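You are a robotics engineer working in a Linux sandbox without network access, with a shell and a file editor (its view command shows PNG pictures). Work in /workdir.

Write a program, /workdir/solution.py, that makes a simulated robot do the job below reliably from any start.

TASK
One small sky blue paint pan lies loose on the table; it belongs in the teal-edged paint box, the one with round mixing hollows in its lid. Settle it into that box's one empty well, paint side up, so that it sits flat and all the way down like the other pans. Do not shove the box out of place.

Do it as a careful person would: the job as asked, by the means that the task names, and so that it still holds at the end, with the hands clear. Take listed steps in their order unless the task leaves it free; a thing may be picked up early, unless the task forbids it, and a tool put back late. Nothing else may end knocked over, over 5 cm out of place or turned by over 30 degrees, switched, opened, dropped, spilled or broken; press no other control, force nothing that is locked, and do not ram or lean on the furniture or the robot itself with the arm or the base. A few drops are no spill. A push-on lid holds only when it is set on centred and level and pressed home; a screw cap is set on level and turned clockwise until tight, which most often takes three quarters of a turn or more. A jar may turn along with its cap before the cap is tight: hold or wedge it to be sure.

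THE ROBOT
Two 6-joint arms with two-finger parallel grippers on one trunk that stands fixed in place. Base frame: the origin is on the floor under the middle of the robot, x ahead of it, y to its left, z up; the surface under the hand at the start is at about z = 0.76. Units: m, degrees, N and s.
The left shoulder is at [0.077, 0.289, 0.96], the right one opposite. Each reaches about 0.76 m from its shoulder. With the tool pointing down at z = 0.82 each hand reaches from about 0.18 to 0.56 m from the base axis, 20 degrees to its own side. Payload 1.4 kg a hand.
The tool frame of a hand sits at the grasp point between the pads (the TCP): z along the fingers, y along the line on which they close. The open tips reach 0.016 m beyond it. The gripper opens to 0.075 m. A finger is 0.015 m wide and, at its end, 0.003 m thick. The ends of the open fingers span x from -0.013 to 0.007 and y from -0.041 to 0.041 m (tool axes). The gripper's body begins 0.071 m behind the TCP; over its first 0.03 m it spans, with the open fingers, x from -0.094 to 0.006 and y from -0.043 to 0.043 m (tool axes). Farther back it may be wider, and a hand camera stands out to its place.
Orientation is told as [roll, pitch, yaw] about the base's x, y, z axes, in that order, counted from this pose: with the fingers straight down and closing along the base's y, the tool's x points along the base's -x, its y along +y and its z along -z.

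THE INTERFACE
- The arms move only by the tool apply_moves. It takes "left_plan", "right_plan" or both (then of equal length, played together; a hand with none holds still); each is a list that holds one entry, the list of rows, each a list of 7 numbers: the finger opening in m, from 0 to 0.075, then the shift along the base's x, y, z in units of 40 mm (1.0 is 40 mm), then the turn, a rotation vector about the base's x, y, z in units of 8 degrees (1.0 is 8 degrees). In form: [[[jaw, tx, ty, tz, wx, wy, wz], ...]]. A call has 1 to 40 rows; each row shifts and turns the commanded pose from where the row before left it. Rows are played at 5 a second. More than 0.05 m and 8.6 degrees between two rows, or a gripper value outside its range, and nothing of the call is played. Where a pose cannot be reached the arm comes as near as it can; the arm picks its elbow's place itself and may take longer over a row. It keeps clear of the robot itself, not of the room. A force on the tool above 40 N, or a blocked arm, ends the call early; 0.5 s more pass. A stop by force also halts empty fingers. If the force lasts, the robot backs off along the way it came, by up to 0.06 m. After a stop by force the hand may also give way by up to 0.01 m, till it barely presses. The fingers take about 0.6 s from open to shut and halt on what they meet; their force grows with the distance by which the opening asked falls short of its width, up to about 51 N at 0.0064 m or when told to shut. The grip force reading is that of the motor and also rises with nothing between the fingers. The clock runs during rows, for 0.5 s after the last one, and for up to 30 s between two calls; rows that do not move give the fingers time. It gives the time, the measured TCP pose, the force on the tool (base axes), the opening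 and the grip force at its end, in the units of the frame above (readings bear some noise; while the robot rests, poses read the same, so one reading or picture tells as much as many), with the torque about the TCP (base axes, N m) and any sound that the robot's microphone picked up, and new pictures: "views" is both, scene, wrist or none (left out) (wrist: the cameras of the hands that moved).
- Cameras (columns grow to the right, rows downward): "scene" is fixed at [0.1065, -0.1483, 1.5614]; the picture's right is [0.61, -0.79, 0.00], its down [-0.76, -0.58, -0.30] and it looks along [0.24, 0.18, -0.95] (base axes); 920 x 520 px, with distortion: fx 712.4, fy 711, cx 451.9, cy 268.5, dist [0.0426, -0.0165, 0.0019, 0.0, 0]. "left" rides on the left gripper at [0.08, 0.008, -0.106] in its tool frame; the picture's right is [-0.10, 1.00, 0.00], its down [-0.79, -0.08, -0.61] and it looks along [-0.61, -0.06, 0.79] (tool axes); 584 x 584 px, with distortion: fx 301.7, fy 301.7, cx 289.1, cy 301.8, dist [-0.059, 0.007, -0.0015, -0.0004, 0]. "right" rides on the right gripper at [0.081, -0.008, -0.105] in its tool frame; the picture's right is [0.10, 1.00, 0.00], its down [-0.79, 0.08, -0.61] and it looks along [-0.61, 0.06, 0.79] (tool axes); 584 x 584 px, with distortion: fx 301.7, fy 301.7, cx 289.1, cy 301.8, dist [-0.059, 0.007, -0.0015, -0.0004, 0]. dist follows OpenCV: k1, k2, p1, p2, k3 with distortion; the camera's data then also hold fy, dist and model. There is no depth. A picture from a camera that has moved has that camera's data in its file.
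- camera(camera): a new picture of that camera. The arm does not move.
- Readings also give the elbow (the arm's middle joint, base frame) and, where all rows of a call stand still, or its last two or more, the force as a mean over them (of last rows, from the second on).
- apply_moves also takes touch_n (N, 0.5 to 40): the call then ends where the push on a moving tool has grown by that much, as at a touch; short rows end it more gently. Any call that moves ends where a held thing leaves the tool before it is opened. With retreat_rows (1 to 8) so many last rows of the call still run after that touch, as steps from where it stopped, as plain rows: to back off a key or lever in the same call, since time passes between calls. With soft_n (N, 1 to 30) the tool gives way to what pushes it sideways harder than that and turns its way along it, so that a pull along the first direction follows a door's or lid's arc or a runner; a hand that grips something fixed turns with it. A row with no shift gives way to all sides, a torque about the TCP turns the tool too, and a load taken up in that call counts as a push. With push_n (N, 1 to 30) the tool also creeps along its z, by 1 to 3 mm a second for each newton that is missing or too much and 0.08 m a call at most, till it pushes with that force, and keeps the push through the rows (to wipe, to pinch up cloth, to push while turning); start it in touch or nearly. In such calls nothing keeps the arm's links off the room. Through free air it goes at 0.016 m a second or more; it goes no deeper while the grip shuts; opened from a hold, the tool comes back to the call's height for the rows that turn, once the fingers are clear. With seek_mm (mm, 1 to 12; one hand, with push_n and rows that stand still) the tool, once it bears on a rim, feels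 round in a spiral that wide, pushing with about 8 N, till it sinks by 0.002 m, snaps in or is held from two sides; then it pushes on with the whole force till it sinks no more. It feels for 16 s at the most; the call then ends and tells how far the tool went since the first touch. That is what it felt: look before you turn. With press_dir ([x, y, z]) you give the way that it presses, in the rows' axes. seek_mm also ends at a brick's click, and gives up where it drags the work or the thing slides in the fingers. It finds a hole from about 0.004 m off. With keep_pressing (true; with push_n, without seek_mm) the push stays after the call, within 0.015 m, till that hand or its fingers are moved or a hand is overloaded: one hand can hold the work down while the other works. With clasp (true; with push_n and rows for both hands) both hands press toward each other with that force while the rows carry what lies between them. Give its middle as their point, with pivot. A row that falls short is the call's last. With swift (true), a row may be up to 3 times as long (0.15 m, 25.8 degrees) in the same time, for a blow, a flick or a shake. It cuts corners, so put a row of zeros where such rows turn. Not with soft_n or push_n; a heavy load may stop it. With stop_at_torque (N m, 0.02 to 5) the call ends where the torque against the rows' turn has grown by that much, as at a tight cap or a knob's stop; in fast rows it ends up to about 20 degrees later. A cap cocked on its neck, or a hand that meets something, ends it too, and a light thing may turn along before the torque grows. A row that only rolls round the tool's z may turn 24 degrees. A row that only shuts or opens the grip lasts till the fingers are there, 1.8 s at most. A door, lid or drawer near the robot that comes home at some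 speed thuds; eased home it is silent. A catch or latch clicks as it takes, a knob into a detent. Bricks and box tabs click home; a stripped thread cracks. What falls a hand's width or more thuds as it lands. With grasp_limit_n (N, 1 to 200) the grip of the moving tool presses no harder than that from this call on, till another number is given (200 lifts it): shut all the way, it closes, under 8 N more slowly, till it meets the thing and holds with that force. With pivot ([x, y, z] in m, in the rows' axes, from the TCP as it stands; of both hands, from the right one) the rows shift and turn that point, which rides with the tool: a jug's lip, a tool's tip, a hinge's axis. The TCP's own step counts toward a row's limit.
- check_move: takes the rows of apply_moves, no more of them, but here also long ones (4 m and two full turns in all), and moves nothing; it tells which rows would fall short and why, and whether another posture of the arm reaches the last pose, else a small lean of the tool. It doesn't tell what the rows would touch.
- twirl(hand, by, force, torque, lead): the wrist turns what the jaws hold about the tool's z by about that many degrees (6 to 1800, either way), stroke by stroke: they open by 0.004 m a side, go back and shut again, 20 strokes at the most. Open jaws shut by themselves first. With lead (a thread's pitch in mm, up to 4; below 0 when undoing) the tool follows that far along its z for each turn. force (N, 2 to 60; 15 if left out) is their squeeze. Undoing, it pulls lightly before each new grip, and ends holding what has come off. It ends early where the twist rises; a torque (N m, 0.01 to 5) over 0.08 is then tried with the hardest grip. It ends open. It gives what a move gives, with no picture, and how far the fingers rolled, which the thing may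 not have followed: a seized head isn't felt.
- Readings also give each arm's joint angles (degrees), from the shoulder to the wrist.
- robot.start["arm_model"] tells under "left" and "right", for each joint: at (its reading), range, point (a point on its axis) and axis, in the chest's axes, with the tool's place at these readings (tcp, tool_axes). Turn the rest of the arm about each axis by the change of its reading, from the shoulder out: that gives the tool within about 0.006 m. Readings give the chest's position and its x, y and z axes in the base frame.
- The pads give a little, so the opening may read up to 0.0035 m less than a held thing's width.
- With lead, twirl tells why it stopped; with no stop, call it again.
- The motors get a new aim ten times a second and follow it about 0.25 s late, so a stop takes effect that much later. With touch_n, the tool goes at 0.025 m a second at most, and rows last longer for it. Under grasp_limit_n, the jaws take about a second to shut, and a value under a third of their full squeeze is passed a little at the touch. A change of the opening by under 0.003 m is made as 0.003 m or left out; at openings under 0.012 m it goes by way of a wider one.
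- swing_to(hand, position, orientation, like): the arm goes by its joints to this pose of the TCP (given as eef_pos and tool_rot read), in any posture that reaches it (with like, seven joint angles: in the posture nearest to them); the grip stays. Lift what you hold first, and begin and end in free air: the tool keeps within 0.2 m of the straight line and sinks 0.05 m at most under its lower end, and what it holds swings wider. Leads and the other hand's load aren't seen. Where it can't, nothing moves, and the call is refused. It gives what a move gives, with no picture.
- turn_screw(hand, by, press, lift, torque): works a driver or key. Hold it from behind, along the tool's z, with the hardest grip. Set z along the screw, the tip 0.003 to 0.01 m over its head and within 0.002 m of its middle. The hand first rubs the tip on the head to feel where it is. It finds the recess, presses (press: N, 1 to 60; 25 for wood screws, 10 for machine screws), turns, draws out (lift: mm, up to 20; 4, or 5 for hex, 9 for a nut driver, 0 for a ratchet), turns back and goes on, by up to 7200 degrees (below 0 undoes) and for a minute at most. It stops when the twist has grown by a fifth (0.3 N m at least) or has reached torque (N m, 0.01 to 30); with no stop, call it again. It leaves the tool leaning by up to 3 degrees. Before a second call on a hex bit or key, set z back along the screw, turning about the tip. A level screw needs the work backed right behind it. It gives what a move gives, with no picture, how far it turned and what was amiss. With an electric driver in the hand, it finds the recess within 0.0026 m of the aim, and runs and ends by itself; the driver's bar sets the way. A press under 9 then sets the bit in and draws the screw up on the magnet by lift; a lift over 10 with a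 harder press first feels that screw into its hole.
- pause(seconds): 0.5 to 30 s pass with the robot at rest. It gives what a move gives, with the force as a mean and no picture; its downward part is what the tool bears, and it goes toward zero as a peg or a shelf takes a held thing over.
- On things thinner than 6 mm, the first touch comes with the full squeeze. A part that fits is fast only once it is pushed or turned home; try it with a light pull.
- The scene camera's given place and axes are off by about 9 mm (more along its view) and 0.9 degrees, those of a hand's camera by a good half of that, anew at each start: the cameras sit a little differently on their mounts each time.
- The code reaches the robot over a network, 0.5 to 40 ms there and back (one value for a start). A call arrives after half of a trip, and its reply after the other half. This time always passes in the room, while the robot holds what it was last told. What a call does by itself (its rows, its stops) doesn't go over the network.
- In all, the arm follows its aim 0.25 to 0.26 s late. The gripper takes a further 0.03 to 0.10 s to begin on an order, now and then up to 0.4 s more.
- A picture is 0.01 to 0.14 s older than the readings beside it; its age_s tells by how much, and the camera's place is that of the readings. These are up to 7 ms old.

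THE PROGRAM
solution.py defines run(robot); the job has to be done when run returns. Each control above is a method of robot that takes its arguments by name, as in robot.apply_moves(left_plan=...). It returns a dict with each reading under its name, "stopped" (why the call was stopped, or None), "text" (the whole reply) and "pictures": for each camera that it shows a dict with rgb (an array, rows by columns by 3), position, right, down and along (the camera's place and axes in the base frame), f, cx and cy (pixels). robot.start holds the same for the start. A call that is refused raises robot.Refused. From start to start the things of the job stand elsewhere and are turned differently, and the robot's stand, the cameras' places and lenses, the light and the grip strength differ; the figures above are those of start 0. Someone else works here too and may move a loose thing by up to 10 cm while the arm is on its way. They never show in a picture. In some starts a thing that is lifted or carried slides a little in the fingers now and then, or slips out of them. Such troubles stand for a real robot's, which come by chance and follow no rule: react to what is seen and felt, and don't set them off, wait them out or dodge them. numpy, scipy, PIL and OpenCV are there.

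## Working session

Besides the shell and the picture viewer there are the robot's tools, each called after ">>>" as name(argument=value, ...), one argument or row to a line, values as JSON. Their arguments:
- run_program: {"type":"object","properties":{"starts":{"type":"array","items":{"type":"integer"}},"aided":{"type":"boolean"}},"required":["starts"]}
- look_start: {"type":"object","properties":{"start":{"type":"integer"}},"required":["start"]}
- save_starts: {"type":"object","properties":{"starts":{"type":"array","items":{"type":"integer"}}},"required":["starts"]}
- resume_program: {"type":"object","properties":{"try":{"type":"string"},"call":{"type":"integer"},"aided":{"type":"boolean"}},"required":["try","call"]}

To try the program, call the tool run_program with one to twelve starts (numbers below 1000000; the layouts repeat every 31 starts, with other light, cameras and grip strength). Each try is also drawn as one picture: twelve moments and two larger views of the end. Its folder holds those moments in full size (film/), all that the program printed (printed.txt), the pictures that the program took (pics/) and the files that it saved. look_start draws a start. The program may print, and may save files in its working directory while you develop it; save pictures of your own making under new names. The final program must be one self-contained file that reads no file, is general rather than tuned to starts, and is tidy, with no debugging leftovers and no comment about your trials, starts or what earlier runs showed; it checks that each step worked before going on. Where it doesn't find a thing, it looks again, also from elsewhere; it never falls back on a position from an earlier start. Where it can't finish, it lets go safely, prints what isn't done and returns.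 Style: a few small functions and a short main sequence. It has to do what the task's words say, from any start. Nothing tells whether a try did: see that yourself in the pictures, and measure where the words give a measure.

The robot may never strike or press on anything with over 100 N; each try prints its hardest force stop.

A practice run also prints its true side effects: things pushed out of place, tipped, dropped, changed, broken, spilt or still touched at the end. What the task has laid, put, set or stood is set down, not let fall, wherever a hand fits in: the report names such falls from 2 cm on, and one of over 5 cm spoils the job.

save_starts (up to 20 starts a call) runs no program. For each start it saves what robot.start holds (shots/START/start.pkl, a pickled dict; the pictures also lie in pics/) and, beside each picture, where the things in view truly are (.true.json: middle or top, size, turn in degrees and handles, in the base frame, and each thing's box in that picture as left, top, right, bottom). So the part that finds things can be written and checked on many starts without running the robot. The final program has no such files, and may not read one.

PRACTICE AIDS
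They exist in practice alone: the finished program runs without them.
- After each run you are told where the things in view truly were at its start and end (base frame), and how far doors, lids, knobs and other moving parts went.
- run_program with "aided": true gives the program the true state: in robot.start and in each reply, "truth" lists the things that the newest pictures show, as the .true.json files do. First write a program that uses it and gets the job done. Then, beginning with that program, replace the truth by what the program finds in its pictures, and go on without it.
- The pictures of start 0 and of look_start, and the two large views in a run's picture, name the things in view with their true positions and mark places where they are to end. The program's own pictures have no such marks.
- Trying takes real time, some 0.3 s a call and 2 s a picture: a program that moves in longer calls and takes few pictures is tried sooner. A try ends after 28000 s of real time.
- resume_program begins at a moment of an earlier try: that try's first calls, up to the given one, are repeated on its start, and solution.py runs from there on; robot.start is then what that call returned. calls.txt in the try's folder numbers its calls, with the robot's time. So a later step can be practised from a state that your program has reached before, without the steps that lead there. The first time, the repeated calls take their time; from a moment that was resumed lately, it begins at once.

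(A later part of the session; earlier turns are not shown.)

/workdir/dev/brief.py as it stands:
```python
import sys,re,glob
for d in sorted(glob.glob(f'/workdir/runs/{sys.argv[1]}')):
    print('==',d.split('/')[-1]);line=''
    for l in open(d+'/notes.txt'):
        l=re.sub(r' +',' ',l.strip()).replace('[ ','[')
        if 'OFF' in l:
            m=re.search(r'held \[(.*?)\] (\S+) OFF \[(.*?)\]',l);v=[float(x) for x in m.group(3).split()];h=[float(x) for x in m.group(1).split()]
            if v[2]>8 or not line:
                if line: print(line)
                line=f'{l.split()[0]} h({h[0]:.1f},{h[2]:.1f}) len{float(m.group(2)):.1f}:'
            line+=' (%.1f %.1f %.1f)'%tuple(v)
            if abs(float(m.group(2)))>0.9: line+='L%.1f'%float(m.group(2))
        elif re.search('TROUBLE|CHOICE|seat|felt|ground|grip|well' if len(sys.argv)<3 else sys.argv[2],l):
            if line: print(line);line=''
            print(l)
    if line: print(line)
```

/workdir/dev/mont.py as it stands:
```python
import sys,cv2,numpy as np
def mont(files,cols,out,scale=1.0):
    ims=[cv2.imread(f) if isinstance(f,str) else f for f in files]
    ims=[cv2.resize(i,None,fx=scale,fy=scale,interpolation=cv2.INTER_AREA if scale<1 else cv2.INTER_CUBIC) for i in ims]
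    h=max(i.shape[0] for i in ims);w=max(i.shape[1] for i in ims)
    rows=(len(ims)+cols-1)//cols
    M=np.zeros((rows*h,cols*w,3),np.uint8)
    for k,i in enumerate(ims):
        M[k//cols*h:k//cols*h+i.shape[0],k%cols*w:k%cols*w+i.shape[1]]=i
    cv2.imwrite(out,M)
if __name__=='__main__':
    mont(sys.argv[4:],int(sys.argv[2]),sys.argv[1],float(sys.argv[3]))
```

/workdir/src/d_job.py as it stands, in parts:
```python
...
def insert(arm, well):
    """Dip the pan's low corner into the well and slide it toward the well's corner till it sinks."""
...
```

>>> run_program(
  starts=[0,1,2,3,4,5,9,12,14,24],
  aided=true,
)

```text
start 0: the program ran to its end; ended at 535 s after 216 calls; force stops 0; side effects: none; picture: runs/013_start0/film.png
truly, at the start (base frame, m): used sky blue paint pan middle [0.366, -0.015, 0.764], turned -172.0 degrees; sky blue well of the used paint box top [0.346, -0.099, 0.771], turned -90.0 degrees; used sepia paint pan middle [0.325, -0.155, 0.775], turned -90.0 degrees; used slate paint pan middle [0.325, -0.173, 0.775], turned -90.0 degrees; used olive paint pan middle [0.325, -0.136, 0.775], turned -90.0 degrees; used black paint pan middle [0.325, -0.192, 0.775], turned -90.0 degrees; used mint green paint pan middle [0.346, -0.155, 0.775], turned -90.0 degrees; used cobalt paint pan middle [0.346, -0.173, 0.775], turned -90.0 degrees; used umber paint pan middle [0.325, -0.118, 0.775], turned -90.0 degrees; used turquoise paint pan middle [0.346, -0.136, 0.775], turned -90.0 degrees; used deep green paint pan middle [0.346, -0.192, 0.775], turned -90.0 degrees; used indigo paint pan middle [0.346, -0.118, 0.775], turned -90.0 degrees; used brick red paint pan middle [0.366, -0.155, 0.775], turned -90.0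 degrees; used scarlet paint pan middle [0.366, -0.173, 0.775], turned -90.0 degrees; used sap green paint pan middle [0.325, -0.099, 0.775], turned -90.0 degrees; used crimson paint pan middle [0.366, -0.136, 0.775], turned -90.0 degrees
truly, at the end (base frame, m): used sky blue paint pan middle [0.34, -0.008, 0.764], turned 94.0 degrees; sky blue well of the used paint box top [0.336, -0.103, 0.771], turned -87.0 degrees; used teal paint pan middle [0.335, -0.085, 0.775], turned -87.0 degrees; used rose red paint pan middle [0.356, -0.084, 0.775], turned -87.0 degrees; used sienna paint pan middle [0.315, -0.086, 0.775], turned -87.0 degrees; used sand paint pan middle [0.377, -0.082, 0.775], turned -87.0 degrees; used vermilion paint pan middle [0.357, -0.102, 0.775], turned -87.0 degrees; used sap green paint pan middle [0.316, -0.104, 0.775], turned -87.0 degrees; used deep yellow paint pan middle [0.378, -0.101, 0.775], turned -87.0 degrees; used indigo paint pan middle [0.337, -0.122, 0.775], turned -87.0 degrees; used magenta paint pan middle [0.358, -0.121, 0.775], turned -87.0 degrees; used umber paint pan middle [0.317, -0.123, 0.775], turned -87.0 degrees; used lemon yellow paint pan middle [0.379, -0.12, 0.775], turned -87.0 degrees; used paint box middle [0.342, -0.134, 0.771], turned -87.0 degrees; used turquoise paint pan middle [0.338, -0.14, 0.775], turned -87.0 degrees; used crimson paint pan middle [0.359, -0.139, 0.775], turned -87.0 degrees
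truly, parts that move: used paint box lid turns from 0 (shut) to 185 (open) degrees: 183.9 at the start, 183.9 to 183.9 on the way, 183.9 at the end

start 1: the program ran to its end; ended at 140 s after 86 calls; force stops 0; side effects: none; picture: runs/013_start1/film.png
truly, at the start (base frame, m): used sky blue paint pan middle [0.422, 0.191, 0.764], turned -37.0 degrees; sky blue well of the used paint box top [0.296, -0.099, 0.771], turned -90.0 degrees; used sienna paint pan middle [0.275, -0.08, 0.775], turned -90.0 degrees; used teal paint pan middle [0.296, -0.08, 0.775], turned -90.0 degrees; used sap green paint pan middle [0.275, -0.099, 0.775], turned -90.0 degrees; used rose red paint pan middle [0.316, -0.08, 0.775], turned -90.0 degrees; used umber paint pan middle [0.275, -0.117, 0.775], turned -90.0 degrees; used vermilion paint pan middle [0.316, -0.099, 0.775], turned -90.0 degrees; used indigo paint pan middle [0.296, -0.117, 0.775], turned -90.0 degrees; used sand paint pan middle [0.337, -0.08, 0.775], turned -90.0 degrees; used magenta paint pan middle [0.316, -0.117, 0.775], turned -90.0 degrees; used olive paint pan middle [0.275, -0.136, 0.775], turned -90.0 degrees; used deep yellow paint pan middle [0.337, -0.099, 0.775], turned -90.0 degrees; used turquoise paint pan middle [0.296, -0.136, 0.775], turned -90.0 degrees; used lemon yellow paint pan middle [0.337, -0.117, 0.775], turned -90.0 degrees; used paint box middle [0.3, -0.13, 0.771], turned -90.0 degrees
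truly, at the end (base frame, m): used sky blue paint pan middle [0.422, 0.191, 0.764], turned -37.0 degrees; sky blue well of the used paint box top [0.296, -0.099, 0.771], turned -90.0 degrees; used deep yellow paint pan middle [0.337, -0.099, 0.775], turned -90.0 degrees; used sand paint pan middle [0.337, -0.08, 0.775], turned -90.0 degrees; used lemon yellow paint pan middle [0.337, -0.117, 0.775], turned -90.0 degrees; used vermilion paint pan middle [0.316, -0.099, 0.775], turned -90.0 degrees; used rose red paint pan middle [0.316, -0.08, 0.775], turned -90.0 degrees; used orange paint pan middle [0.337, -0.136, 0.775], turned -90.0 degrees; used magenta paint pan middle [0.316, -0.117, 0.775], turned -90.0 degrees; used paint box lid middle [0.42, -0.13, 0.772], turned to 183.9 degrees (shut 0.0, open 185.0); used crimson paint pan middle [0.316, -0.136, 0.775], turned -90.0 degrees; used ochre paint pan middle [0.337, -0.155, 0.775], turned -90.0 degrees; used teal paint pan middle [0.296, -0.08, 0.775], turned -90.0 degrees; used indigo paint pan middle [0.296, -0.117, 0.775], turned -90.0 degrees; used brick red paint pan middle [0.316, -0.155, 0.775], turned -90.0 degrees; used turquoise paint pan middle [0.296, -0.136, 0.775], turned -90.0 degrees
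truly, parts that move: used paint box lid turns from 0 (shut) to 185 (open) degrees: 183.9 at the start, 183.9 to 183.9 on the way, 183.9 at the end

start 2: the program crashed; ended at 24 s after 13 calls; force stops 0; side effects: none; picture: runs/013_start2/film.png
truly, at the start (base frame, m): used sky blue paint pan middle [0.436, -0.034, 0.764], turned 9.0 degrees; sky blue well of the used paint box top [0.346, -0.099, 0.771], turned -90.0 degrees; used black paint pan middle [0.325, -0.192, 0.775], turned -90.0 degrees; used deep green paint pan middle [0.346, -0.192, 0.775], turned -90.0 degrees; used slate paint pan middle [0.325, -0.173, 0.775], turned -90.0 degrees; used violet paint pan middle [0.366, -0.192, 0.775], turned -90.0 degrees; used cobalt paint pan middle [0.346, -0.173, 0.775], turned -90.0 degrees; used scarlet paint pan middle [0.366, -0.173, 0.775], turned -90.0 degrees; used apricot paint pan middle [0.387, -0.192, 0.775], turned -90.0 degrees; used sepia paint pan middle [0.325, -0.155, 0.775], turned -90.0 degrees; used mint green paint pan middle [0.346, -0.155, 0.775], turned -90.0 degrees; used coral paint pan middle [0.387, -0.173, 0.775], turned -90.0 degrees; used brick red paint pan middle [0.366, -0.155, 0.775], turned -90.0 degrees; used olive paint pan middle [0.325, -0.136, 0.775], turned -90.0 degrees; used turquoise paint pan middle [0.346, -0.136, 0.775], turned -90.0 degrees; used ochre paint pan middle [0.387, -0.155, 0.775], turned -90.0 degrees
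truly, at the end (base frame, m): used sky blue paint pan middle [0.436, -0.034, 0.764], turned 9.0 degrees; sky blue well of the used paint box top [0.346, -0.099, 0.771], turned -90.0 degrees; used orange paint pan middle [0.387, -0.136, 0.775], turned -90.0 degrees; used lemon yellow paint pan middle [0.387, -0.117, 0.775], turned -90.0 degrees; used ochre paint pan middle [0.387, -0.155, 0.775], turned -90.0 degrees; used deep yellow paint pan middle [0.387, -0.099, 0.775], turned -90.0 degrees; used crimson paint pan middle [0.366, -0.136, 0.775], turned -90.0 degrees; used coral paint pan middle [0.387, -0.173, 0.775], turned -90.0 degrees; used magenta paint pan middle [0.366, -0.117, 0.775], turned -90.0 degrees; used paint box lid middle [0.47, -0.13, 0.772], turned to 183.9 degrees (shut 0.0, open 185.0); used brick red paint pan middle [0.366, -0.155, 0.775], turned -90.0 degrees; used sand paint pan middle [0.387, -0.08, 0.775], turned -90.0 degrees; used vermilion paint pan middle [0.366, -0.099, 0.775], turned -90.0 degrees; used scarlet paint pan middle [0.366, -0.173, 0.775], turned -90.0 degrees; used apricot paint pan middle [0.387, -0.192, 0.775], turned -90.0 degrees; used rose red paint pan middle [0.366, -0.08, 0.775], turned -90.0 degrees
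truly, parts that move: used paint box lid turns from 0 (shut) to 185 (open) degrees: 183.9 at the start, 183.9 to 183.9 on the way, 183.9 at the end
Traceback (most recent call last):
  File "solution.py", line 827, in run
    _run(_Spy(robot))
    ~~~~^^^^^^^^^^^^^
  File "solution.py", line 777, in run
    take_turn(arms, setter)
    ~~~~~~~~~^^^^^^^^^^^^^^
  File "solution.py", line 769, in take_turn
    learn_fingertips(arm)
    ~~~~~~~~~~~~~~~~^^^^^
  File "solution.py", line 610, in learn_fingertips
    raise Trouble('the fingertips could not be made out')
<run_path>.Trouble: the fingertips could not be made out

start 3: the program ran to its end; ended at 352 s after 145 calls; force stops 0; side effects: none; picture: runs/013_start3/film.png
truly, at the start (base frame, m): used sky blue paint pan middle [0.432, 0.098, 0.764], turned 92.0 degrees; sky blue well of the used paint box top [0.296, -0.049, 0.771], turned -90.0 degrees; used umber paint pan middle [0.275, -0.067, 0.775], turned -90.0 degrees; used olive paint pan middle [0.275, -0.086, 0.775], turned -90.0 degrees; used sap green paint pan middle [0.275, -0.049, 0.775], turned -90.0 degrees; used indigo paint pan middle [0.296, -0.067, 0.775], turned -90.0 degrees; used turquoise paint pan middle [0.296, -0.086, 0.775], turned -90.0 degrees; used sepia paint pan middle [0.275, -0.105, 0.775], turned -90.0 degrees; used sienna paint pan middle [0.275, -0.03, 0.775], turned -90.0 degrees; used mint green paint pan middle [0.296, -0.105, 0.775], turned -90.0 degrees; used teal paint pan middle [0.296, -0.03, 0.775], turned -90.0 degrees; used magenta paint pan middle [0.316, -0.067, 0.775], turned -90.0 degrees; used crimson paint pan middle [0.316, -0.086, 0.775], turned -90.0 degrees; used vermilion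 paint pan middle [0.316, -0.049, 0.775], turned -90.0 degrees; used slate paint pan middle [0.275, -0.123, 0.775], turned -90.0 degrees; used paint box middle [0.3, -0.08, 0.771], turned -90.0 degrees
truly, at the end (base frame, m): used sky blue paint pan middle [0.294, -0.049, 0.775], turned 90.0 degrees; sky blue well of the used paint box top [0.294, -0.049, 0.771], turned -90.0 degrees; used indigo paint pan middle [0.294, -0.068, 0.775], turned -90.0 degrees; used teal paint pan middle [0.294, -0.03, 0.775], turned -90.0 degrees; used sap green paint pan middle [0.273, -0.049, 0.775], turned -90.0 degrees; used vermilion paint pan middle [0.315, -0.049, 0.775], turned -90.0 degrees; used umber paint pan middle [0.273, -0.068, 0.775], turned -90.0 degrees; used magenta paint pan middle [0.315, -0.067, 0.775], turned -90.0 degrees; used sienna paint pan middle [0.273, -0.03, 0.775], turned -90.0 degrees; used rose red paint pan middle [0.315, -0.03, 0.775], turned -90.0 degrees; used turquoise paint pan middle [0.294, -0.086, 0.775], turned -90.0 degrees; used deep yellow paint pan middle [0.335, -0.049, 0.775], turned -90.0 degrees; used olive paint pan middle [0.273, -0.086, 0.775], turned -90.0 degrees; used crimson paint pan middle [0.315, -0.086, 0.775], turned -90.0 degrees; used lemon yellow paint pan middle [0.335, -0.067, 0.775], turned -90.0 degrees; used sand paint pan middle [0.335, -0.03, 0.775], turned -90.0 degrees
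truly, parts that move: used paint box lid turns from 0 (shut) to 185 (open) degrees: 183.9 at the start, 183.9 to 183.9 on the way, 183.9 at the end

start 4: the program ran to its end; ended at 183 s after 80 calls; force stops 0; side effects: none; picture: runs/013_start4/film.png
truly, at the start (base frame, m): used sky blue paint pan middle [0.434, -0.035, 0.764], turned -3.0 degrees; sky blue well of the used paint box top [0.296, -0.149, 0.771], turned -90.0 degrees; used violet paint pan middle [0.316, -0.242, 0.775], turned -90.0 degrees; used deep green paint pan middle [0.296, -0.242, 0.775], turned -90.0 degrees; used scarlet paint pan middle [0.316, -0.223, 0.775], turned -90.0 degrees; used apricot paint pan middle [0.337, -0.242, 0.775], turned -90.0 degrees; used cobalt paint pan middle [0.296, -0.223, 0.775], turned -90.0 degrees; used coral paint pan middle [0.337, -0.223, 0.775], turned -90.0 degrees; used brick red paint pan middle [0.316, -0.205, 0.775], turned -90.0 degrees; used black paint pan middle [0.275, -0.242, 0.775], turned -90.0 degrees; used mint green paint pan middle [0.296, -0.205, 0.775], turned -90.0 degrees; used slate paint pan middle [0.275, -0.223, 0.775], turned -90.0 degrees; used ochre paint pan middle [0.337, -0.205, 0.775], turned -90.0 degrees; used sepia paint pan middle [0.275, -0.205, 0.775], turned -90.0 degrees; used crimson paint pan middle [0.316, -0.186, 0.775], turned -90.0 degrees; used turquoise paint pan middle [0.296, -0.186, 0.775], turned -90.0 degrees
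truly, at the end (base frame, m): used sky blue paint pan middle [0.294, -0.15, 0.775], turned -90.0 degrees; sky blue well of the used paint box top [0.294, -0.15, 0.771], turned -90.0 degrees; used indigo paint pan middle [0.295, -0.168, 0.775], turned -90.0 degrees; used sap green paint pan middle [0.274, -0.15, 0.775], turned -90.0 degrees; used teal paint pan middle [0.294, -0.131, 0.775], turned -90.0 degrees; used vermilion paint pan middle [0.315, -0.15, 0.775], turned -90.0 degrees; used umber paint pan middle [0.274, -0.168, 0.775], turned -90.0 degrees; used magenta paint pan middle [0.315, -0.168, 0.775], turned -90.0 degrees; used sienna paint pan middle [0.274, -0.131, 0.775], turned -90.0 degrees; used rose red paint pan middle [0.315, -0.131, 0.775], turned -90.0 degrees; used turquoise paint pan middle [0.295, -0.187, 0.775], turned -90.0 degrees; used olive paint pan middle [0.274, -0.187, 0.775], turned -90.0 degrees; used crimson paint pan middle [0.315, -0.187, 0.775], turned -90.0 degrees; used deep yellow paint pan middle [0.336, -0.149, 0.775], turned -90.0 degrees; used lemon yellow paint pan middle [0.336, -0.168, 0.775], turned -90.0 degrees; used sand paint pan middle [0.336, -0.131, 0.775], turned -90.0 degrees
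truly, parts that move: used paint box lid turns from 0 (shut) to 185 (open) degrees: 183.9 at the start, 183.9 to 183.9 on the way, 183.9 at the end

start 5: the program ran to its end; ended at 151 s after 93 calls; force stops 0; side effects: none; picture: runs/013_start5/film.png
truly, at the start (base frame, m): used sky blue paint pan middle [0.449, 0.148, 0.764], turned 106.0 degrees; sky blue well of the used paint box top [0.296, -0.149, 0.771], turned -90.0 degrees; used rose red paint pan middle [0.316, -0.13, 0.775], turned -90.0 degrees; used sand paint pan middle [0.337, -0.13, 0.775], turned -90.0 degrees; used teal paint pan middle [0.296, -0.13, 0.775], turned -90.0 degrees; used vermilion paint pan middle [0.316, -0.149, 0.775], turned -90.0 degrees; used deep yellow paint pan middle [0.337, -0.149, 0.775], turned -90.0 degrees; used sienna paint pan middle [0.275, -0.13, 0.775], turned -90.0 degrees; used magenta paint pan middle [0.316, -0.167, 0.775], turned -90.0 degrees; used sap green paint pan middle [0.275, -0.149, 0.775], turned -90.0 degrees; used lemon yellow paint pan middle [0.337, -0.167, 0.775], turned -90.0 degrees; used indigo paint pan middle [0.296, -0.167, 0.775], turned -90.0 degrees; used umber paint pan middle [0.275, -0.167, 0.775], turned -90.0 degrees; used crimson paint pan middle [0.316, -0.186, 0.775], turned -90.0 degrees; used orange paint pan middle [0.337, -0.186, 0.775], turned -90.0 degrees; used turquoise paint pan middle [0.296, -0.186, 0.775], turned -90.0 degrees
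truly, at the end (base frame, m): used sky blue paint pan middle [0.449, 0.148, 0.764], turned 106.0 degrees; sky blue well of the used paint box top [0.296, -0.149, 0.771], turned -90.0 degrees; used sand paint pan middle [0.337, -0.13, 0.775], turned -90.0 degrees; used deep yellow paint pan middle [0.337, -0.149, 0.775], turned -90.0 degrees; used lemon yellow paint pan middle [0.337, -0.167, 0.775], turned -90.0 degrees; used rose red paint pan middle [0.316, -0.13, 0.775], turned -90.0 degrees; used vermilion paint pan middle [0.316, -0.149, 0.775], turned -90.0 degrees; used orange paint pan middle [0.337, -0.186, 0.775], turned -90.0 degrees; used magenta paint pan middle [0.316, -0.167, 0.775], turned -90.0 degrees; used paint box lid middle [0.42, -0.18, 0.772], turned to 183.9 degrees (shut 0.0, open 185.0); used teal paint pan middle [0.296, -0.13, 0.775], turned -90.0 degrees; used crimson paint pan middle [0.316, -0.186, 0.775], turned -90.0 degrees; used ochre paint pan middle [0.337, -0.205, 0.775], turned -90.0 degrees; used indigo paint pan middle [0.296, -0.167, 0.775], turned -90.0 degrees; used brick red paint pan middle [0.316, -0.205, 0.775], turned -90.0 degrees; used turquoise paint pan middle [0.296, -0.186, 0.775], turned -90.0 degrees
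truly, parts that move: used paint box lid turns from 0 (shut) to 185 (open) degrees: 183.9 at the start, 183.9 to 183.9 on the way, 183.9 at the end

start 9: the program ran to its end; ended at 238 s after 102 calls; force stops 0; side effects: none; picture: runs/013_start9/film.png
truly, at the start (base frame, m): used sky blue paint pan middle [0.476, 0.165, 0.764], turned -29.0 degrees; sky blue well of the used paint box top [0.296, -0.049, 0.771], turned -90.0 degrees; used brick red paint pan middle [0.316, -0.105, 0.775], turned -90.0 degrees; used scarlet paint pan middle [0.316, -0.123, 0.775], turned -90.0 degrees; used mint green paint pan middle [0.296, -0.105, 0.775], turned -90.0 degrees; used cobalt paint pan middle [0.296, -0.123, 0.775], turned -90.0 degrees; used ochre paint pan middle [0.337, -0.105, 0.775], turned -90.0 degrees; used coral paint pan middle [0.337, -0.123, 0.775], turned -90.0 degrees; used crimson paint pan middle [0.316, -0.086, 0.775], turned -90.0 degrees; used violet paint pan middle [0.316, -0.142, 0.775], turned -90.0 degrees; used turquoise paint pan middle [0.296, -0.086, 0.775], turned -90.0 degrees; used orange paint pan middle [0.337, -0.086, 0.775], turned -90.0 degrees; used deep green paint pan middle [0.296, -0.142, 0.775], turned -90.0 degrees; used apricot paint pan middle [0.337, -0.142, 0.775], turned -90.0 degrees; used sepia paint pan middle [0.275, -0.105, 0.775], turned -90.0 degrees; used slate paint pan middle [0.275, -0.123, 0.775], turned -90.0 degrees
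truly, at the end (base frame, m): used sky blue paint pan middle [0.295, -0.049, 0.775], turned -90.0 degrees; sky blue well of the used paint box top [0.295, -0.05, 0.771], turned -90.0 degrees; used indigo paint pan middle [0.295, -0.068, 0.775], turned -90.0 degrees; used teal paint pan middle [0.294, -0.031, 0.775], turned -90.0 degrees; used vermilion paint pan middle [0.315, -0.05, 0.775], turned -90.0 degrees; used sap green paint pan middle [0.274, -0.05, 0.775], turned -90.0 degrees; used magenta paint pan middle [0.315, -0.068, 0.775], turned -90.0 degrees; used rose red paint pan middle [0.315, -0.031, 0.775], turned -90.0 degrees; used umber paint pan middle [0.274, -0.069, 0.775], turned -90.0 degrees; used sienna paint pan middle [0.274, -0.031, 0.775], turned -90.0 degrees; used turquoise paint pan middle [0.295, -0.087, 0.775], turned -90.0 degrees; used deep yellow paint pan middle [0.336, -0.05, 0.775], turned -90.0 degrees; used crimson paint pan middle [0.315, -0.087, 0.775], turned -90.0 degrees; used olive paint pan middle [0.274, -0.087, 0.775], turned -90.0 degrees; used lemon yellow paint pan middle [0.336, -0.068, 0.775], turned -90.0 degrees; used sand paint pan middle [0.336, -0.031, 0.775], turned -90.0 degrees
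truly, parts that move: used paint box lid turns from 0 (shut) to 185 (open) degrees: 183.9 at the start, 183.9 to 183.9 on the way, 183.9 at the end

start 12: the program crashed; ended at 532 s after 215 calls; force stops 0; side effects: pan sky blue is still touched; picture: runs/013_start12/film.png
truly, at the start (base frame, m): used sky blue paint pan middle [0.264, -0.065, 0.764], turned -31.0 degrees; sky blue well of the used paint box top [0.296, -0.149, 0.771], turned -90.0 degrees; used deep green paint pan middle [0.296, -0.242, 0.775], turned -90.0 degrees; used violet paint pan middle [0.316, -0.242, 0.775], turned -90.0 degrees; used black paint pan middle [0.275, -0.242, 0.775], turned -90.0 degrees; used apricot paint pan middle [0.337, -0.242, 0.775], turned -90.0 degrees; used cobalt paint pan middle [0.296, -0.223, 0.775], turned -90.0 degrees; used scarlet paint pan middle [0.316, -0.223, 0.775], turned -90.0 degrees; used slate paint pan middle [0.275, -0.223, 0.775], turned -90.0 degrees; used coral paint pan middle [0.337, -0.223, 0.775], turned -90.0 degrees; used mint green paint pan middle [0.296, -0.205, 0.775], turned -90.0 degrees; used brick red paint pan middle [0.316, -0.205, 0.775], turned -90.0 degrees; used sepia paint pan middle [0.275, -0.205, 0.775], turned -90.0 degrees; used ochre paint pan middle [0.337, -0.205, 0.775], turned -90.0 degrees; used turquoise paint pan middle [0.296, -0.186, 0.775], turned -90.0 degrees; used crimson paint pan middle [0.316, -0.186, 0.775], turned -90.0 degrees
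truly, at the end (base frame, m): used sky blue paint pan middle [0.29, -0.057, 0.764], turned -90.0 degrees; sky blue well of the used paint box top [0.287, -0.151, 0.771], turned -88.0 degrees; used teal paint pan middle [0.287, -0.133, 0.775], turned -88.0 degrees; used rose red paint pan middle [0.308, -0.132, 0.775], turned -88.0 degrees; used sienna paint pan middle [0.266, -0.133, 0.775], turned -88.0 degrees; used sand paint pan middle [0.328, -0.131, 0.775], turned -88.0 degrees; used vermilion paint pan middle [0.308, -0.151, 0.775], turned -88.0 degrees; used sap green paint pan middle [0.267, -0.152, 0.775], turned -88.0 degrees; used deep yellow paint pan middle [0.329, -0.15, 0.775], turned -88.0 degrees; used indigo paint pan middle [0.288, -0.17, 0.775], turned -88.0 degrees; used magenta paint pan middle [0.309, -0.169, 0.775], turned -88.0 degrees; used umber paint pan middle [0.268, -0.171, 0.775], turned -88.0 degrees; used lemon yellow paint pan middle [0.33, -0.168, 0.775], turned -88.0 degrees; used paint box middle [0.293, -0.182, 0.771], turned -88.0 degrees; used turquoise paint pan middle [0.289, -0.188, 0.775], turned -88.0 degrees; used crimson paint pan middle [0.31, -0.188, 0.775], turned -88.0 degrees
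truly, parts that move: used paint box lid turns from 0 (shut) to 185 (open) degrees: 183.9 at the start, 183.9 to 183.9 on the way, 183.9 at the end
Traceback (most recent call last):
  File "solution.py", line 792, in run
    insert(arm, well)
    ~~~~~~^^^^^^^^^^^
  File "solution.py", line 734, in insert
    raise Trouble('the pan does not go into the well')
<run_path>.Trouble: the pan does not go into the well

During handling of the above exception, another exception occurred:

Traceback (most recent call last):
  File "solution.py", line 827, in run
    _run(_Spy(robot))
    ~~~~^^^^^^^^^^^^^
  File "solution.py", line 798, in run
    back_off(arms[0])
    ~~~~~~~~^^^^^^^^^
  File "solution.py", line 759, in back_off
    lay_aside(arm)
    ~~~~~~~~~^^^^^
  File "solution.py", line 691, in lay_aside
    arm.touch_down(shift(z=4 * MM) @ hand)
    ~~~~~~~~~~~~~~^^^^^^^^^^^^^^^^^^^^^^^^
  File "solution.py", line 479, in touch_down
    self.ease(shift(z=-depth) @ goal, 2 * MM, in_touch=True)
    ~~~~~~~~~^^^^^^^^^^^^^^^^^^^^^^^^^^^^^^^^^^^^^^^^^^^^^^^
  File "solution.py", line 465, in ease
    self.play([pose(spin(np.degrees(s[3:])) @ p[:3, :3], p[:3, 3] + s[:3]) for p, s in zip(path, shivers)])
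    ~~~~~~~~~^^^^^^^^^^^^^^^^^^^^^^^^^^^^^^^^^^^^^^^^^^^^^^^^^^^^^^^^^^^^^^^^^^^^^^^^^^^^^^^^^^^^^^^^^^^^^^
  File "solution.py", line 434, in play
    raise Trouble(f'the {self.side} arm was stopped: {self.reading["stopped"]}')
<run_path>.Trouble: the right arm was stopped: stopped in row 17 (right hand): the held thing left the tool; the commanded pose is now the measured one

start 14: the program ran to its end; ended at 42 s after 28 calls; force stops 0; side effects: none; picture: runs/013_start14/film.png
truly, at the start (base frame, m): used sky blue paint pan middle [0.503, -0.014, 0.764], turned 78.0 degrees; sky blue well of the used paint box top [0.346, -0.149, 0.771], turned -90.0 degrees; used black paint pan middle [0.325, -0.242, 0.775], turned -90.0 degrees; used slate paint pan middle [0.325, -0.223, 0.775], turned -90.0 degrees; used deep green paint pan middle [0.346, -0.242, 0.775], turned -90.0 degrees; used cobalt paint pan middle [0.346, -0.223, 0.775], turned -90.0 degrees; used sepia paint pan middle [0.325, -0.205, 0.775], turned -90.0 degrees; used mint green paint pan middle [0.346, -0.205, 0.775], turned -90.0 degrees; used violet paint pan middle [0.366, -0.242, 0.775], turned -90.0 degrees; used scarlet paint pan middle [0.366, -0.223, 0.775], turned -90.0 degrees; used olive paint pan middle [0.325, -0.186, 0.775], turned -90.0 degrees; used turquoise paint pan middle [0.346, -0.186, 0.775], turned -90.0 degrees; used brick red paint pan middle [0.366, -0.205, 0.775], turned -90.0 degrees; used apricot paint pan middle [0.387, -0.242, 0.775], turned -90.0 degrees; used umber paint pan middle [0.325, -0.168, 0.775], turned -90.0 degrees; used coral paint pan middle [0.387, -0.223, 0.775], turned -90.0 degrees
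truly, at the end (base frame, m): used sky blue paint pan middle [0.597, -0.042, 0.764], turned 78.0 degrees; sky blue well of the used paint box top [0.346, -0.149, 0.771], turned -90.0 degrees; used sand paint pan middle [0.387, -0.13, 0.775], turned -90.0 degrees; used paint box lid middle [0.47, -0.18, 0.772], turned to 183.9 degrees (shut 0.0, open 185.0); used deep yellow paint pan middle [0.387, -0.149, 0.775], turned -90.0 degrees; used rose red paint pan middle [0.366, -0.13, 0.775], turned -90.0 degrees; used vermilion paint pan middle [0.366, -0.149, 0.775], turned -90.0 degrees; used lemon yellow paint pan middle [0.387, -0.168, 0.775], turned -90.0 degrees; used teal paint pan middle [0.346, -0.13, 0.775], turned -90.0 degrees; used magenta paint pan middle [0.366, -0.168, 0.775], turned -90.0 degrees; used orange paint pan middle [0.387, -0.186, 0.775], turned -90.0 degrees; used sienna paint pan middle [0.325, -0.13, 0.775], turned -90.0 degrees; used indigo paint pan middle [0.346, -0.168, 0.775], turned -90.0 degrees; used crimson paint pan middle [0.366, -0.186, 0.775], turned -90.0 degrees; used sap green paint pan middle [0.325, -0.149, 0.775], turned -90.0 degrees; used ochre paint pan middle [0.387, -0.205, 0.775], turned -90.0 degrees
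truly, parts that move: used paint box lid turns from 0 (shut) to 185 (open) degrees: 183.9 at the start, 183.9 to 183.9 on the way, 183.9 at the end

start 24: the program ran to its end; ended at 246 s after 111 calls; force stops 0; side effects: none; picture: runs/013_start24/film.png
truly, at the start (base frame, m): used sky blue paint pan middle [0.231, 0.191, 0.764], turned 102.0 degrees; sky blue well of the used paint box top [0.296, -0.049, 0.771], turned -90.0 degrees; used umber paint pan middle [0.275, -0.068, 0.775], turned -90.0 degrees; used olive paint pan middle [0.275, -0.086, 0.775], turned -90.0 degrees; used sap green paint pan middle [0.275, -0.049, 0.775], turned -90.0 degrees; used indigo paint pan middle [0.296, -0.068, 0.775], turned -90.0 degrees; used turquoise paint pan middle [0.296, -0.086, 0.775], turned -90.0 degrees; used sepia paint pan middle [0.275, -0.105, 0.775], turned -90.0 degrees; used sienna paint pan middle [0.275, -0.03, 0.775], turned -90.0 degrees; used mint green paint pan middle [0.296, -0.105, 0.775], turned -90.0 degrees; used magenta paint pan middle [0.316, -0.068, 0.775], turned -90.0 degrees; used teal paint pan middle [0.296, -0.03, 0.775], turned -90.0 degrees; used crimson paint pan middle [0.316, -0.086, 0.775], turned -90.0 degrees; used vermilion paint pan middle [0.316, -0.049, 0.775], turned -90.0 degrees; used slate paint pan middle [0.275, -0.123, 0.775], turned -90.0 degrees; used brick red paint pan middle [0.316, -0.105, 0.775], turned -90.0 degrees
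truly, at the end (base frame, m): used sky blue paint pan middle [0.295, -0.049, 0.775], turned 90.0 degrees; sky blue well of the used paint box top [0.295, -0.049, 0.771], turned -90.0 degrees; used indigo paint pan middle [0.295, -0.068, 0.775], turned -90.0 degrees; used teal paint pan middle [0.295, -0.03, 0.775], turned -90.0 degrees; used sap green paint pan middle [0.274, -0.049, 0.775], turned -90.0 degrees; used vermilion paint pan middle [0.316, -0.049, 0.775], turned -90.0 degrees; used umber paint pan middle [0.274, -0.068, 0.775], turned -90.0 degrees; used sienna paint pan middle [0.274, -0.03, 0.775], turned -90.0 degrees; used magenta paint pan middle [0.316, -0.068, 0.775], turned -90.0 degrees; used rose red paint pan middle [0.316, -0.03, 0.775], turned -90.0 degrees; used turquoise paint pan middle [0.295, -0.086, 0.775], turned -90.0 degrees; used olive paint pan middle [0.274, -0.086, 0.775], turned -90.0 degrees; used deep yellow paint pan middle [0.336, -0.049, 0.775], turned -90.0 degrees; used crimson paint pan middle [0.316, -0.086, 0.775], turned -90.0 degrees; used lemon yellow paint pan middle [0.336, -0.067, 0.775], turned -90.0 degrees; used sand paint pan middle [0.336, -0.03, 0.775], turned -90.0 degrees
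truly, parts that move: used paint box lid turns from 0 (shut) to 185 (open) degrees: 183.9 at the start, 183.9 to 183.9 on the way, 183.9 at the end
```

```bash
cd /workdir && python3 dev/brief.py '013*' 'TROUBLE|CHOICE|seat|felt|ground|eye' | cut -c1-330
```

```text
== 013_start0
[5] eye [-73.78 -7.60 126.88] [1.10]
[9] eye [-73.88 -7.60 127.06] [0.91]
[14] CHOICE right right 3.3 left 2.7
[23] ground error -2.61
[31] h(-2.1,3.4) len-0.6: (-3.3 0.9 8.5) (1.5 2.1 4.9) (-0.4 0.6 4.5) (0.6 1.0 -0.3) (0.6 1.0 -0.3) (0.3 -0.2 -2.5) (1.8 -0.7 0.9) (1.9 -0.4 -1.1) (0.2 -0.3 -3.2) (1.9 0.0 0.1) (1.1 -0.3 -1.3) (0.1 0.1 -1.7) (-0.0 0.0 0.3) (0.3 -0.1 -3.9) (1.3 1.6 0.4)
[59] TROUBLE the pan does not go into the well
[70] CHOICE right right 0.0 left 0.0
[78] ground error -0.86
[84] h(-0.1,4.2) len-0.7: (-4.6 6.8 11.0) (0.3 1.7 5.9) (1.9 2.2 0.6) (2.2 2.2 0.0) (0.6 1.2 -0.1) (-0.1 -0.4 -1.4) (-0.0 -0.2 -3.3) (1.4 -0.9 0.3) (1.6 -0.6 1.1) (-0.5 -1.2 -0.1) (-0.8 -0.5 -0.1)
[104] TROUBLE the pan does not go into the well
[116] CHOICE right right 0.1 left 0.1
[124] ground error -0.76
[131] h(0.6,3.5) len-0.6: (-4.0 6.8 10.0) (1.6 1.8 4.7) (-0.1 0.9 5.1) (2.8 2.7 -0.3) (2.8 2.6 -0.2) (0.2 1.1 -0.4) (0.0 -0.4 -1.7) (2.3 -0.5 0.9) (2.0 -0.2 -0.7) (-0.0 -0.4 -1.8) (1.3 0.7 -0.3) (1.4 0.8 -0.2) (0.0 0.0 -0.3)
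[155] TROUBLE the pan does not go into the well
[166] CHOICE right right 0.0 left 0.0
[174] ground error -0.64
[179] h(0.5,3.1) len-0.5: (-6.7 7.0 9.8) (1.1 2.1 4.8) (-0.1 1.4 4.8) (2.9 2.7 -1.1) (0.9 1.4 -1.2) (0.5 1.1 -1.1) (0.4 0.6 -1.0) (0.5 -0.4 -2.4) (2.7 -0.4 -0.3) (2.0 -0.4 -1.5) (1.3 1.0 -1.3) (0.7 0.0 -4.0) (1.0 0.0 -0.5) (0.7 -0.3 -3.7) (1.2 0.6 -1.1)
[207] TROUBLE the pan does not go into the well
== 013_start1
[5] eye [-79.05 -5.74 132.75] [0.21]
[7] eye [-56.52 -14.38 96.54] [4.09]
[9] eye [-78.99 -5.72 132.77] [0.32]
[18] CHOICE left right inf left 1.7
[31] TROUBLE the fingertips could not be made out
[36] CHOICE left left 1.7 right inf
[49] eye [-70.97 10.96 120.09] [0.38]
[49] TROUBLE the fingertips could not be made out
[54] CHOICE left left 1.7 right inf
[67] TROUBLE the fingertips could not be made out
[72] CHOICE left left 1.7 right inf
[81] eye [-68.54 11.00 119.80] [3.63]
[85] eye [-71.00 10.95 120.13] [0.38]
[85] TROUBLE the fingertips could not be made out
== 013_start12
[5] eye [-80.69 -8.82 128.77] [0.10]
[7] eye [-80.62 -8.75 128.55] [0.21]
[12] CHOICE right right 2.0 left 7.0
[21] ground error -2.42
[28] h(-2.2,3.8) len-0.8: (-8.5 7.8 7.9) (0.5 2.5 5.1)L-1.0 (1.6 1.8 3.8)L-1.0 (0.8 0.7 4.1)L-1.1 (1.4 1.1 1.5)L-1.0 (1.9 1.0 0.0) (1.8 0.9 0.0) (-0.2 0.1 -1.3) (-0.1 -0.3 -2.2) (0.5 -0.9 -0.1) (0.8 -0.6 0.7)L-1.0 (0.5 -0.1 -2.3)L-0.9 (1.2 -0.6 0.3) (0.8 0.0 -4.9) (1.8 0.1 -0.3)L-0.9
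[56] TROUBLE the pan does not go into the well
[67] CHOICE right right 0.0 left 0.0
[75] ground error 0.12
[83] h(-0.0,2.2) len-1.0: (-3.8 5.8 12.3)L-1.0 (2.6 2.5 5.6)L-1.0 (0.7 1.4 4.1)L-1.0 (1.3 1.8 0.0)L-0.9 (1.2 1.8 -0.0)L-0.9 (-0.2 0.8 -0.2)L-0.9 (-0.0 -0.5 -1.2)L-0.9 (0.0 -0.4 -2.1)L-0.9 (0.2 -1.4 0.4) (1.3 -0.2 -0.6) (-0.1 -0.3 -1.5) (1.1 0.4 -0.3) (0.2 0.7 -4.7) (0.6 -0.5 -0.6)
[109] TROUBLE the pan does not go into the well
[120] CHOICE right right 0.0 left 0.0
[128] ground error -0.51
[134] h(-0.2,5.0) len-0.9: (-5.3 5.3 12.9) (0.2 1.0 4.3) (2.1 1.3 -0.3) (1.8 0.9 -0.4) (0.0 -0.4 -1.6) (3.5 -1.2 -0.3) (2.6 -1.0 0.8)L-0.9 (0.5 -0.3 -1.1) (0.6 0.4 -2.6) (1.8 -0.7 0.6) (0.6 0.5 -2.9) (0.3 -0.5 -0.6) (0.6 0.1 -2.8) (1.5 -1.0 1.0)
[160] TROUBLE the pan does not go into the well
[171] CHOICE right right 0.0 left 0.0
[179] ground error -0.56
[184] h(-0.9,3.3) len-0.9: (-3.5 5.7 12.7)L-0.9 (0.8 2.0 4.8)L-0.9 (2.0 2.2 -0.2) (1.4 1.0 -0.3)L-0.9 (0.1 -0.3 -3.2) (1.7 -1.2 -0.3) (1.7 -0.8 0.4)L-1.0 (0.5 -0.3 -2.4)L-1.0 (0.1 -0.2 0.6)L-1.0 (0.6 0.8 -4.0) (1.8 0.3 -0.7)L-1.0 (-0.6 0.5 -4.1)L-1.0 (-0.1 -0.5 -0.1)L-0.9 (-0.5 -0.2 -4.2)L-1.0 (-0.1 -0.5 0.1)L-0.9
[212] TROUBLE the pan does not go into the well
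== 013_start14
[5] eye [-85.48 -8.60 134.02] [0.55]
[7] eye [-85.08 -8.61 133.35] [0.54]
[12] CHOICE right right 17.7 left 30.5
[17] TROUBLE the pan is out of reach
[20] CHOICE right right inf left inf
[21] TROUBLE the pan is out of reach
[23] CHOICE right right inf left inf
[24] TROUBLE the pan is out of reach
[26] CHOICE right right inf left inf
[27] TROUBLE the pan is out of reach
== 013_start2
[11] eye [-51.99 -13.22 91.61] [6.87]
== 013_start24
[5] eye [-50.17 -13.35 90.68] [10.01]
[7] eye [-57.91 -13.37 98.26] [3.86]
[9] eye [-74.85 -6.96 124.69] [0.30]
[11] eye [-59.72 -13.36 93.79] [3.54]
[13] eye [-74.88 -6.90 124.54] [0.30]
[22] CHOICE left right 97.9 left 0.4
[27] eye [-87.27 7.61 125.53] [0.21]
[35] TROUBLE the fingertips could not be made out
[41] CHOICE left left 0.4 right 99.9
[46] eye [-87.22 7.61 125.44] [0.21]
[48] eye [-87.40 7.63 125.72] [0.21]
[55] ground error -0.07
[69] CHOICE right left 0.0 right 0.0
[83] ground error -0.82
[89] h(-1.3,4.0) len-0.7: (-4.3 2.0 10.3) (0.5 1.6 3.4) (0.8 0.9 -0.6) (0.6 0.9 -0.7) (0.2 0.4 -3.1) (-0.0 -0.1 -1.8)
[104] seat [-0.05 -0.05 0.00] 90.00
[109] felt [0.98 1.45 -1.05]
== 013_start3
[5] eye [-83.81 -8.38 129.03] [0.21]
[9] eye [-83.42 -8.26 128.39] [0.21]
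[14] CHOICE left right 30.1 left 0.1
[20] eye [-86.57 4.07 133.40] [0.76]
[26] eye [-86.45 4.00 133.11] [0.65]
[34] ground error -1.80
[50] CHOICE right left 0.0 right 0.0
[60] ground error -2.63
[67] h(0.5,3.9) len-0.7: (-2.4 3.5 14.3) (1.1 0.6 5.2) (1.7 2.2 -0.8) (0.4 1.0 -0.6) (0.3 0.8 -0.8) (0.4 -0.4 -1.9) (1.6 1.7 -0.7) (0.3 0.5 -0.8) (0.5 -0.5 -2.0) (1.4 1.4 -0.3) (0.4 0.6 -0.8) (0.4 0.6 -0.8)
[89] TROUBLE the pan does not go into the well
[100] CHOICE right right 0.0 left 0.0
[108] ground error -1.65
[115] h(0.8,2.3) len-0.6: (-1.4 4.5 14.2) (1.8 1.8 6.9) (0.2 0.6 4.7) (1.7 2.0 -1.3) (0.7 0.8 -1.3) (0.7 0.4 -1.3) (0.7 0.1 -2.0) (0.6 0.8 -1.5) (0.7 0.2 -1.8) (0.6 -0.1 -3.4)
[138] seat [-0.05 0.30 0.00] 90.00
[143] felt [0.18 0.98 -0.98]
== 013_start4
[5] eye [-55.17 -13.97 90.46] [8.87]
[7] eye [-60.97 -13.92 96.88] [5.67]
[9] eye [-78.88 -8.19 121.15] [0.20]
[11] eye [-62.87 -14.11 92.07] [2.64]
[13] eye [-78.20 -8.07 120.04] [0.20]
[18] CHOICE right right 2.9 left 18.1
[26] ground error -1.54
[33] TROUBLE the right arm was stopped: stopped in row 16 (right hand): the held thing left the tool; the commanded pose is now the measured one
[36] CHOICE right right 97.2 left 97.2
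[45] ground error -3.10
[50] h(1.0,3.8) len-0.8: (-1.4 4.8 11.2) (1.1 2.0 4.8) (2.6 2.1 -0.5) (2.1 2.2 -0.5) (0.1 0.9 -0.7) (0.2 0.5 -0.7) (0.2 -0.5 -1.9) (1.1 -0.6 -1.5) (0.3 -0.4 -3.1) (0.3 -0.1 -1.8)
[73] seat [-0.40 -0.05 0.00] 90.00
[78] felt [0.33 -0.46 -0.73]
== 013_start5
[5] eye [-46.85 -9.17 86.12] [7.65]
[9] eye [-68.38 -0.77 117.60] [0.28]
[13] eye [-68.37 -0.75 117.67] [0.37]
[22] CHOICE left right 32.6 left 0.6
[33] eye [-81.34 -5.74 151.93] [18.68]
[35] TROUBLE the fingertips could not be made out
[41] CHOICE left left 0.5 right 32.5
[54] TROUBLE the fingertips could not be made out
[60] CHOICE left left 0.6 right 32.3
[73] TROUBLE the fingertips could not be made out
[79] CHOICE left left 0.6 right 32.4
[92] TROUBLE the fingertips could not be made out
== 013_start9
[5] eye [-79.83 -9.35 116.51] [0.19]
[7] eye [-57.53 -14.14 94.11] [13.25]
[9] eye [-80.04 -9.25 116.83] [0.19]
[14] CHOICE left right inf left 1.0
[20] eye [-82.16 7.49 127.62] [0.00]
[22] eye [-81.87 7.38 127.14] [0.00]
[26] TROUBLE the pan is not where it was seen
[33] CHOICE left left 2.1 right 22.4
[41] ground error -1.92
[54] CHOICE right left 0.0 right 0.0
[63] ground error -1.16
[68] h(2.4,4.6) len-0.6: (-0.7 3.5 11.4) (-1.0 0.5 3.4) (1.1 1.6 4.5) (1.5 2.0 -0.6) (0.7 1.3 -0.6) (0.5 0.9 -0.7) (-0.7 -0.3 -2.7) (1.2 0.5 0.6) (1.0 0.6 0.6) (0.7 -0.1 -0.0) (-0.2 -0.2 -3.0) (0.3 0.1 -2.9)
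[95] seat [-0.40 0.30 0.00] 90.00
[100] felt [1.53 1.09 -1.21]
```

```bash
cd /workdir && cat > dev/multi.py <<'E'
import sys,pickle,glob,cv2,numpy as np
sys.path.insert(0,'/workdir/dev')
from mont import mont
# usage: "run:idx,idx run:idx" halfw halfh scale cols
ims=[];hw,hh,sc=int(sys.argv[2]),int(sys.argv[3]),float(sys.argv[4])
for item in sys.argv[1].split():
    r,idx=item.split(':');d=sorted(glob.glob(f'/workdir/runs/{r}'))[-1];L=pickle.load(open(d+'/log.pkl','rb'))
    for k in map(int,idx.split(',')):
        for c,p in L[k]['pictures'].items():
            im=p['rgb'][...,::-1]
            if c!='scene': im=im[max(0,265-hh):265+hh,292-hw:292+hw]
            im=cv2.resize(im,None,fx=sc,fy=sc,interpolation=cv2.INTER_CUBIC if sc>1 else cv2.INTER_AREA)
            cv2.putText(im,f'{d.split("start")[-1]}:{k}',(4,16),0,0.55,(0,255,0),2);ims.append(im)
mont(ims,int(sys.argv[5]),'/tmp/a.png')
E
python3 dev/multi.py "013*t2:5,7,9,13 013*t1:23,27,31 013*t5:27,31,35 013*t24:5,29" 150 90 1.3 4
```

```text
(no output)
```

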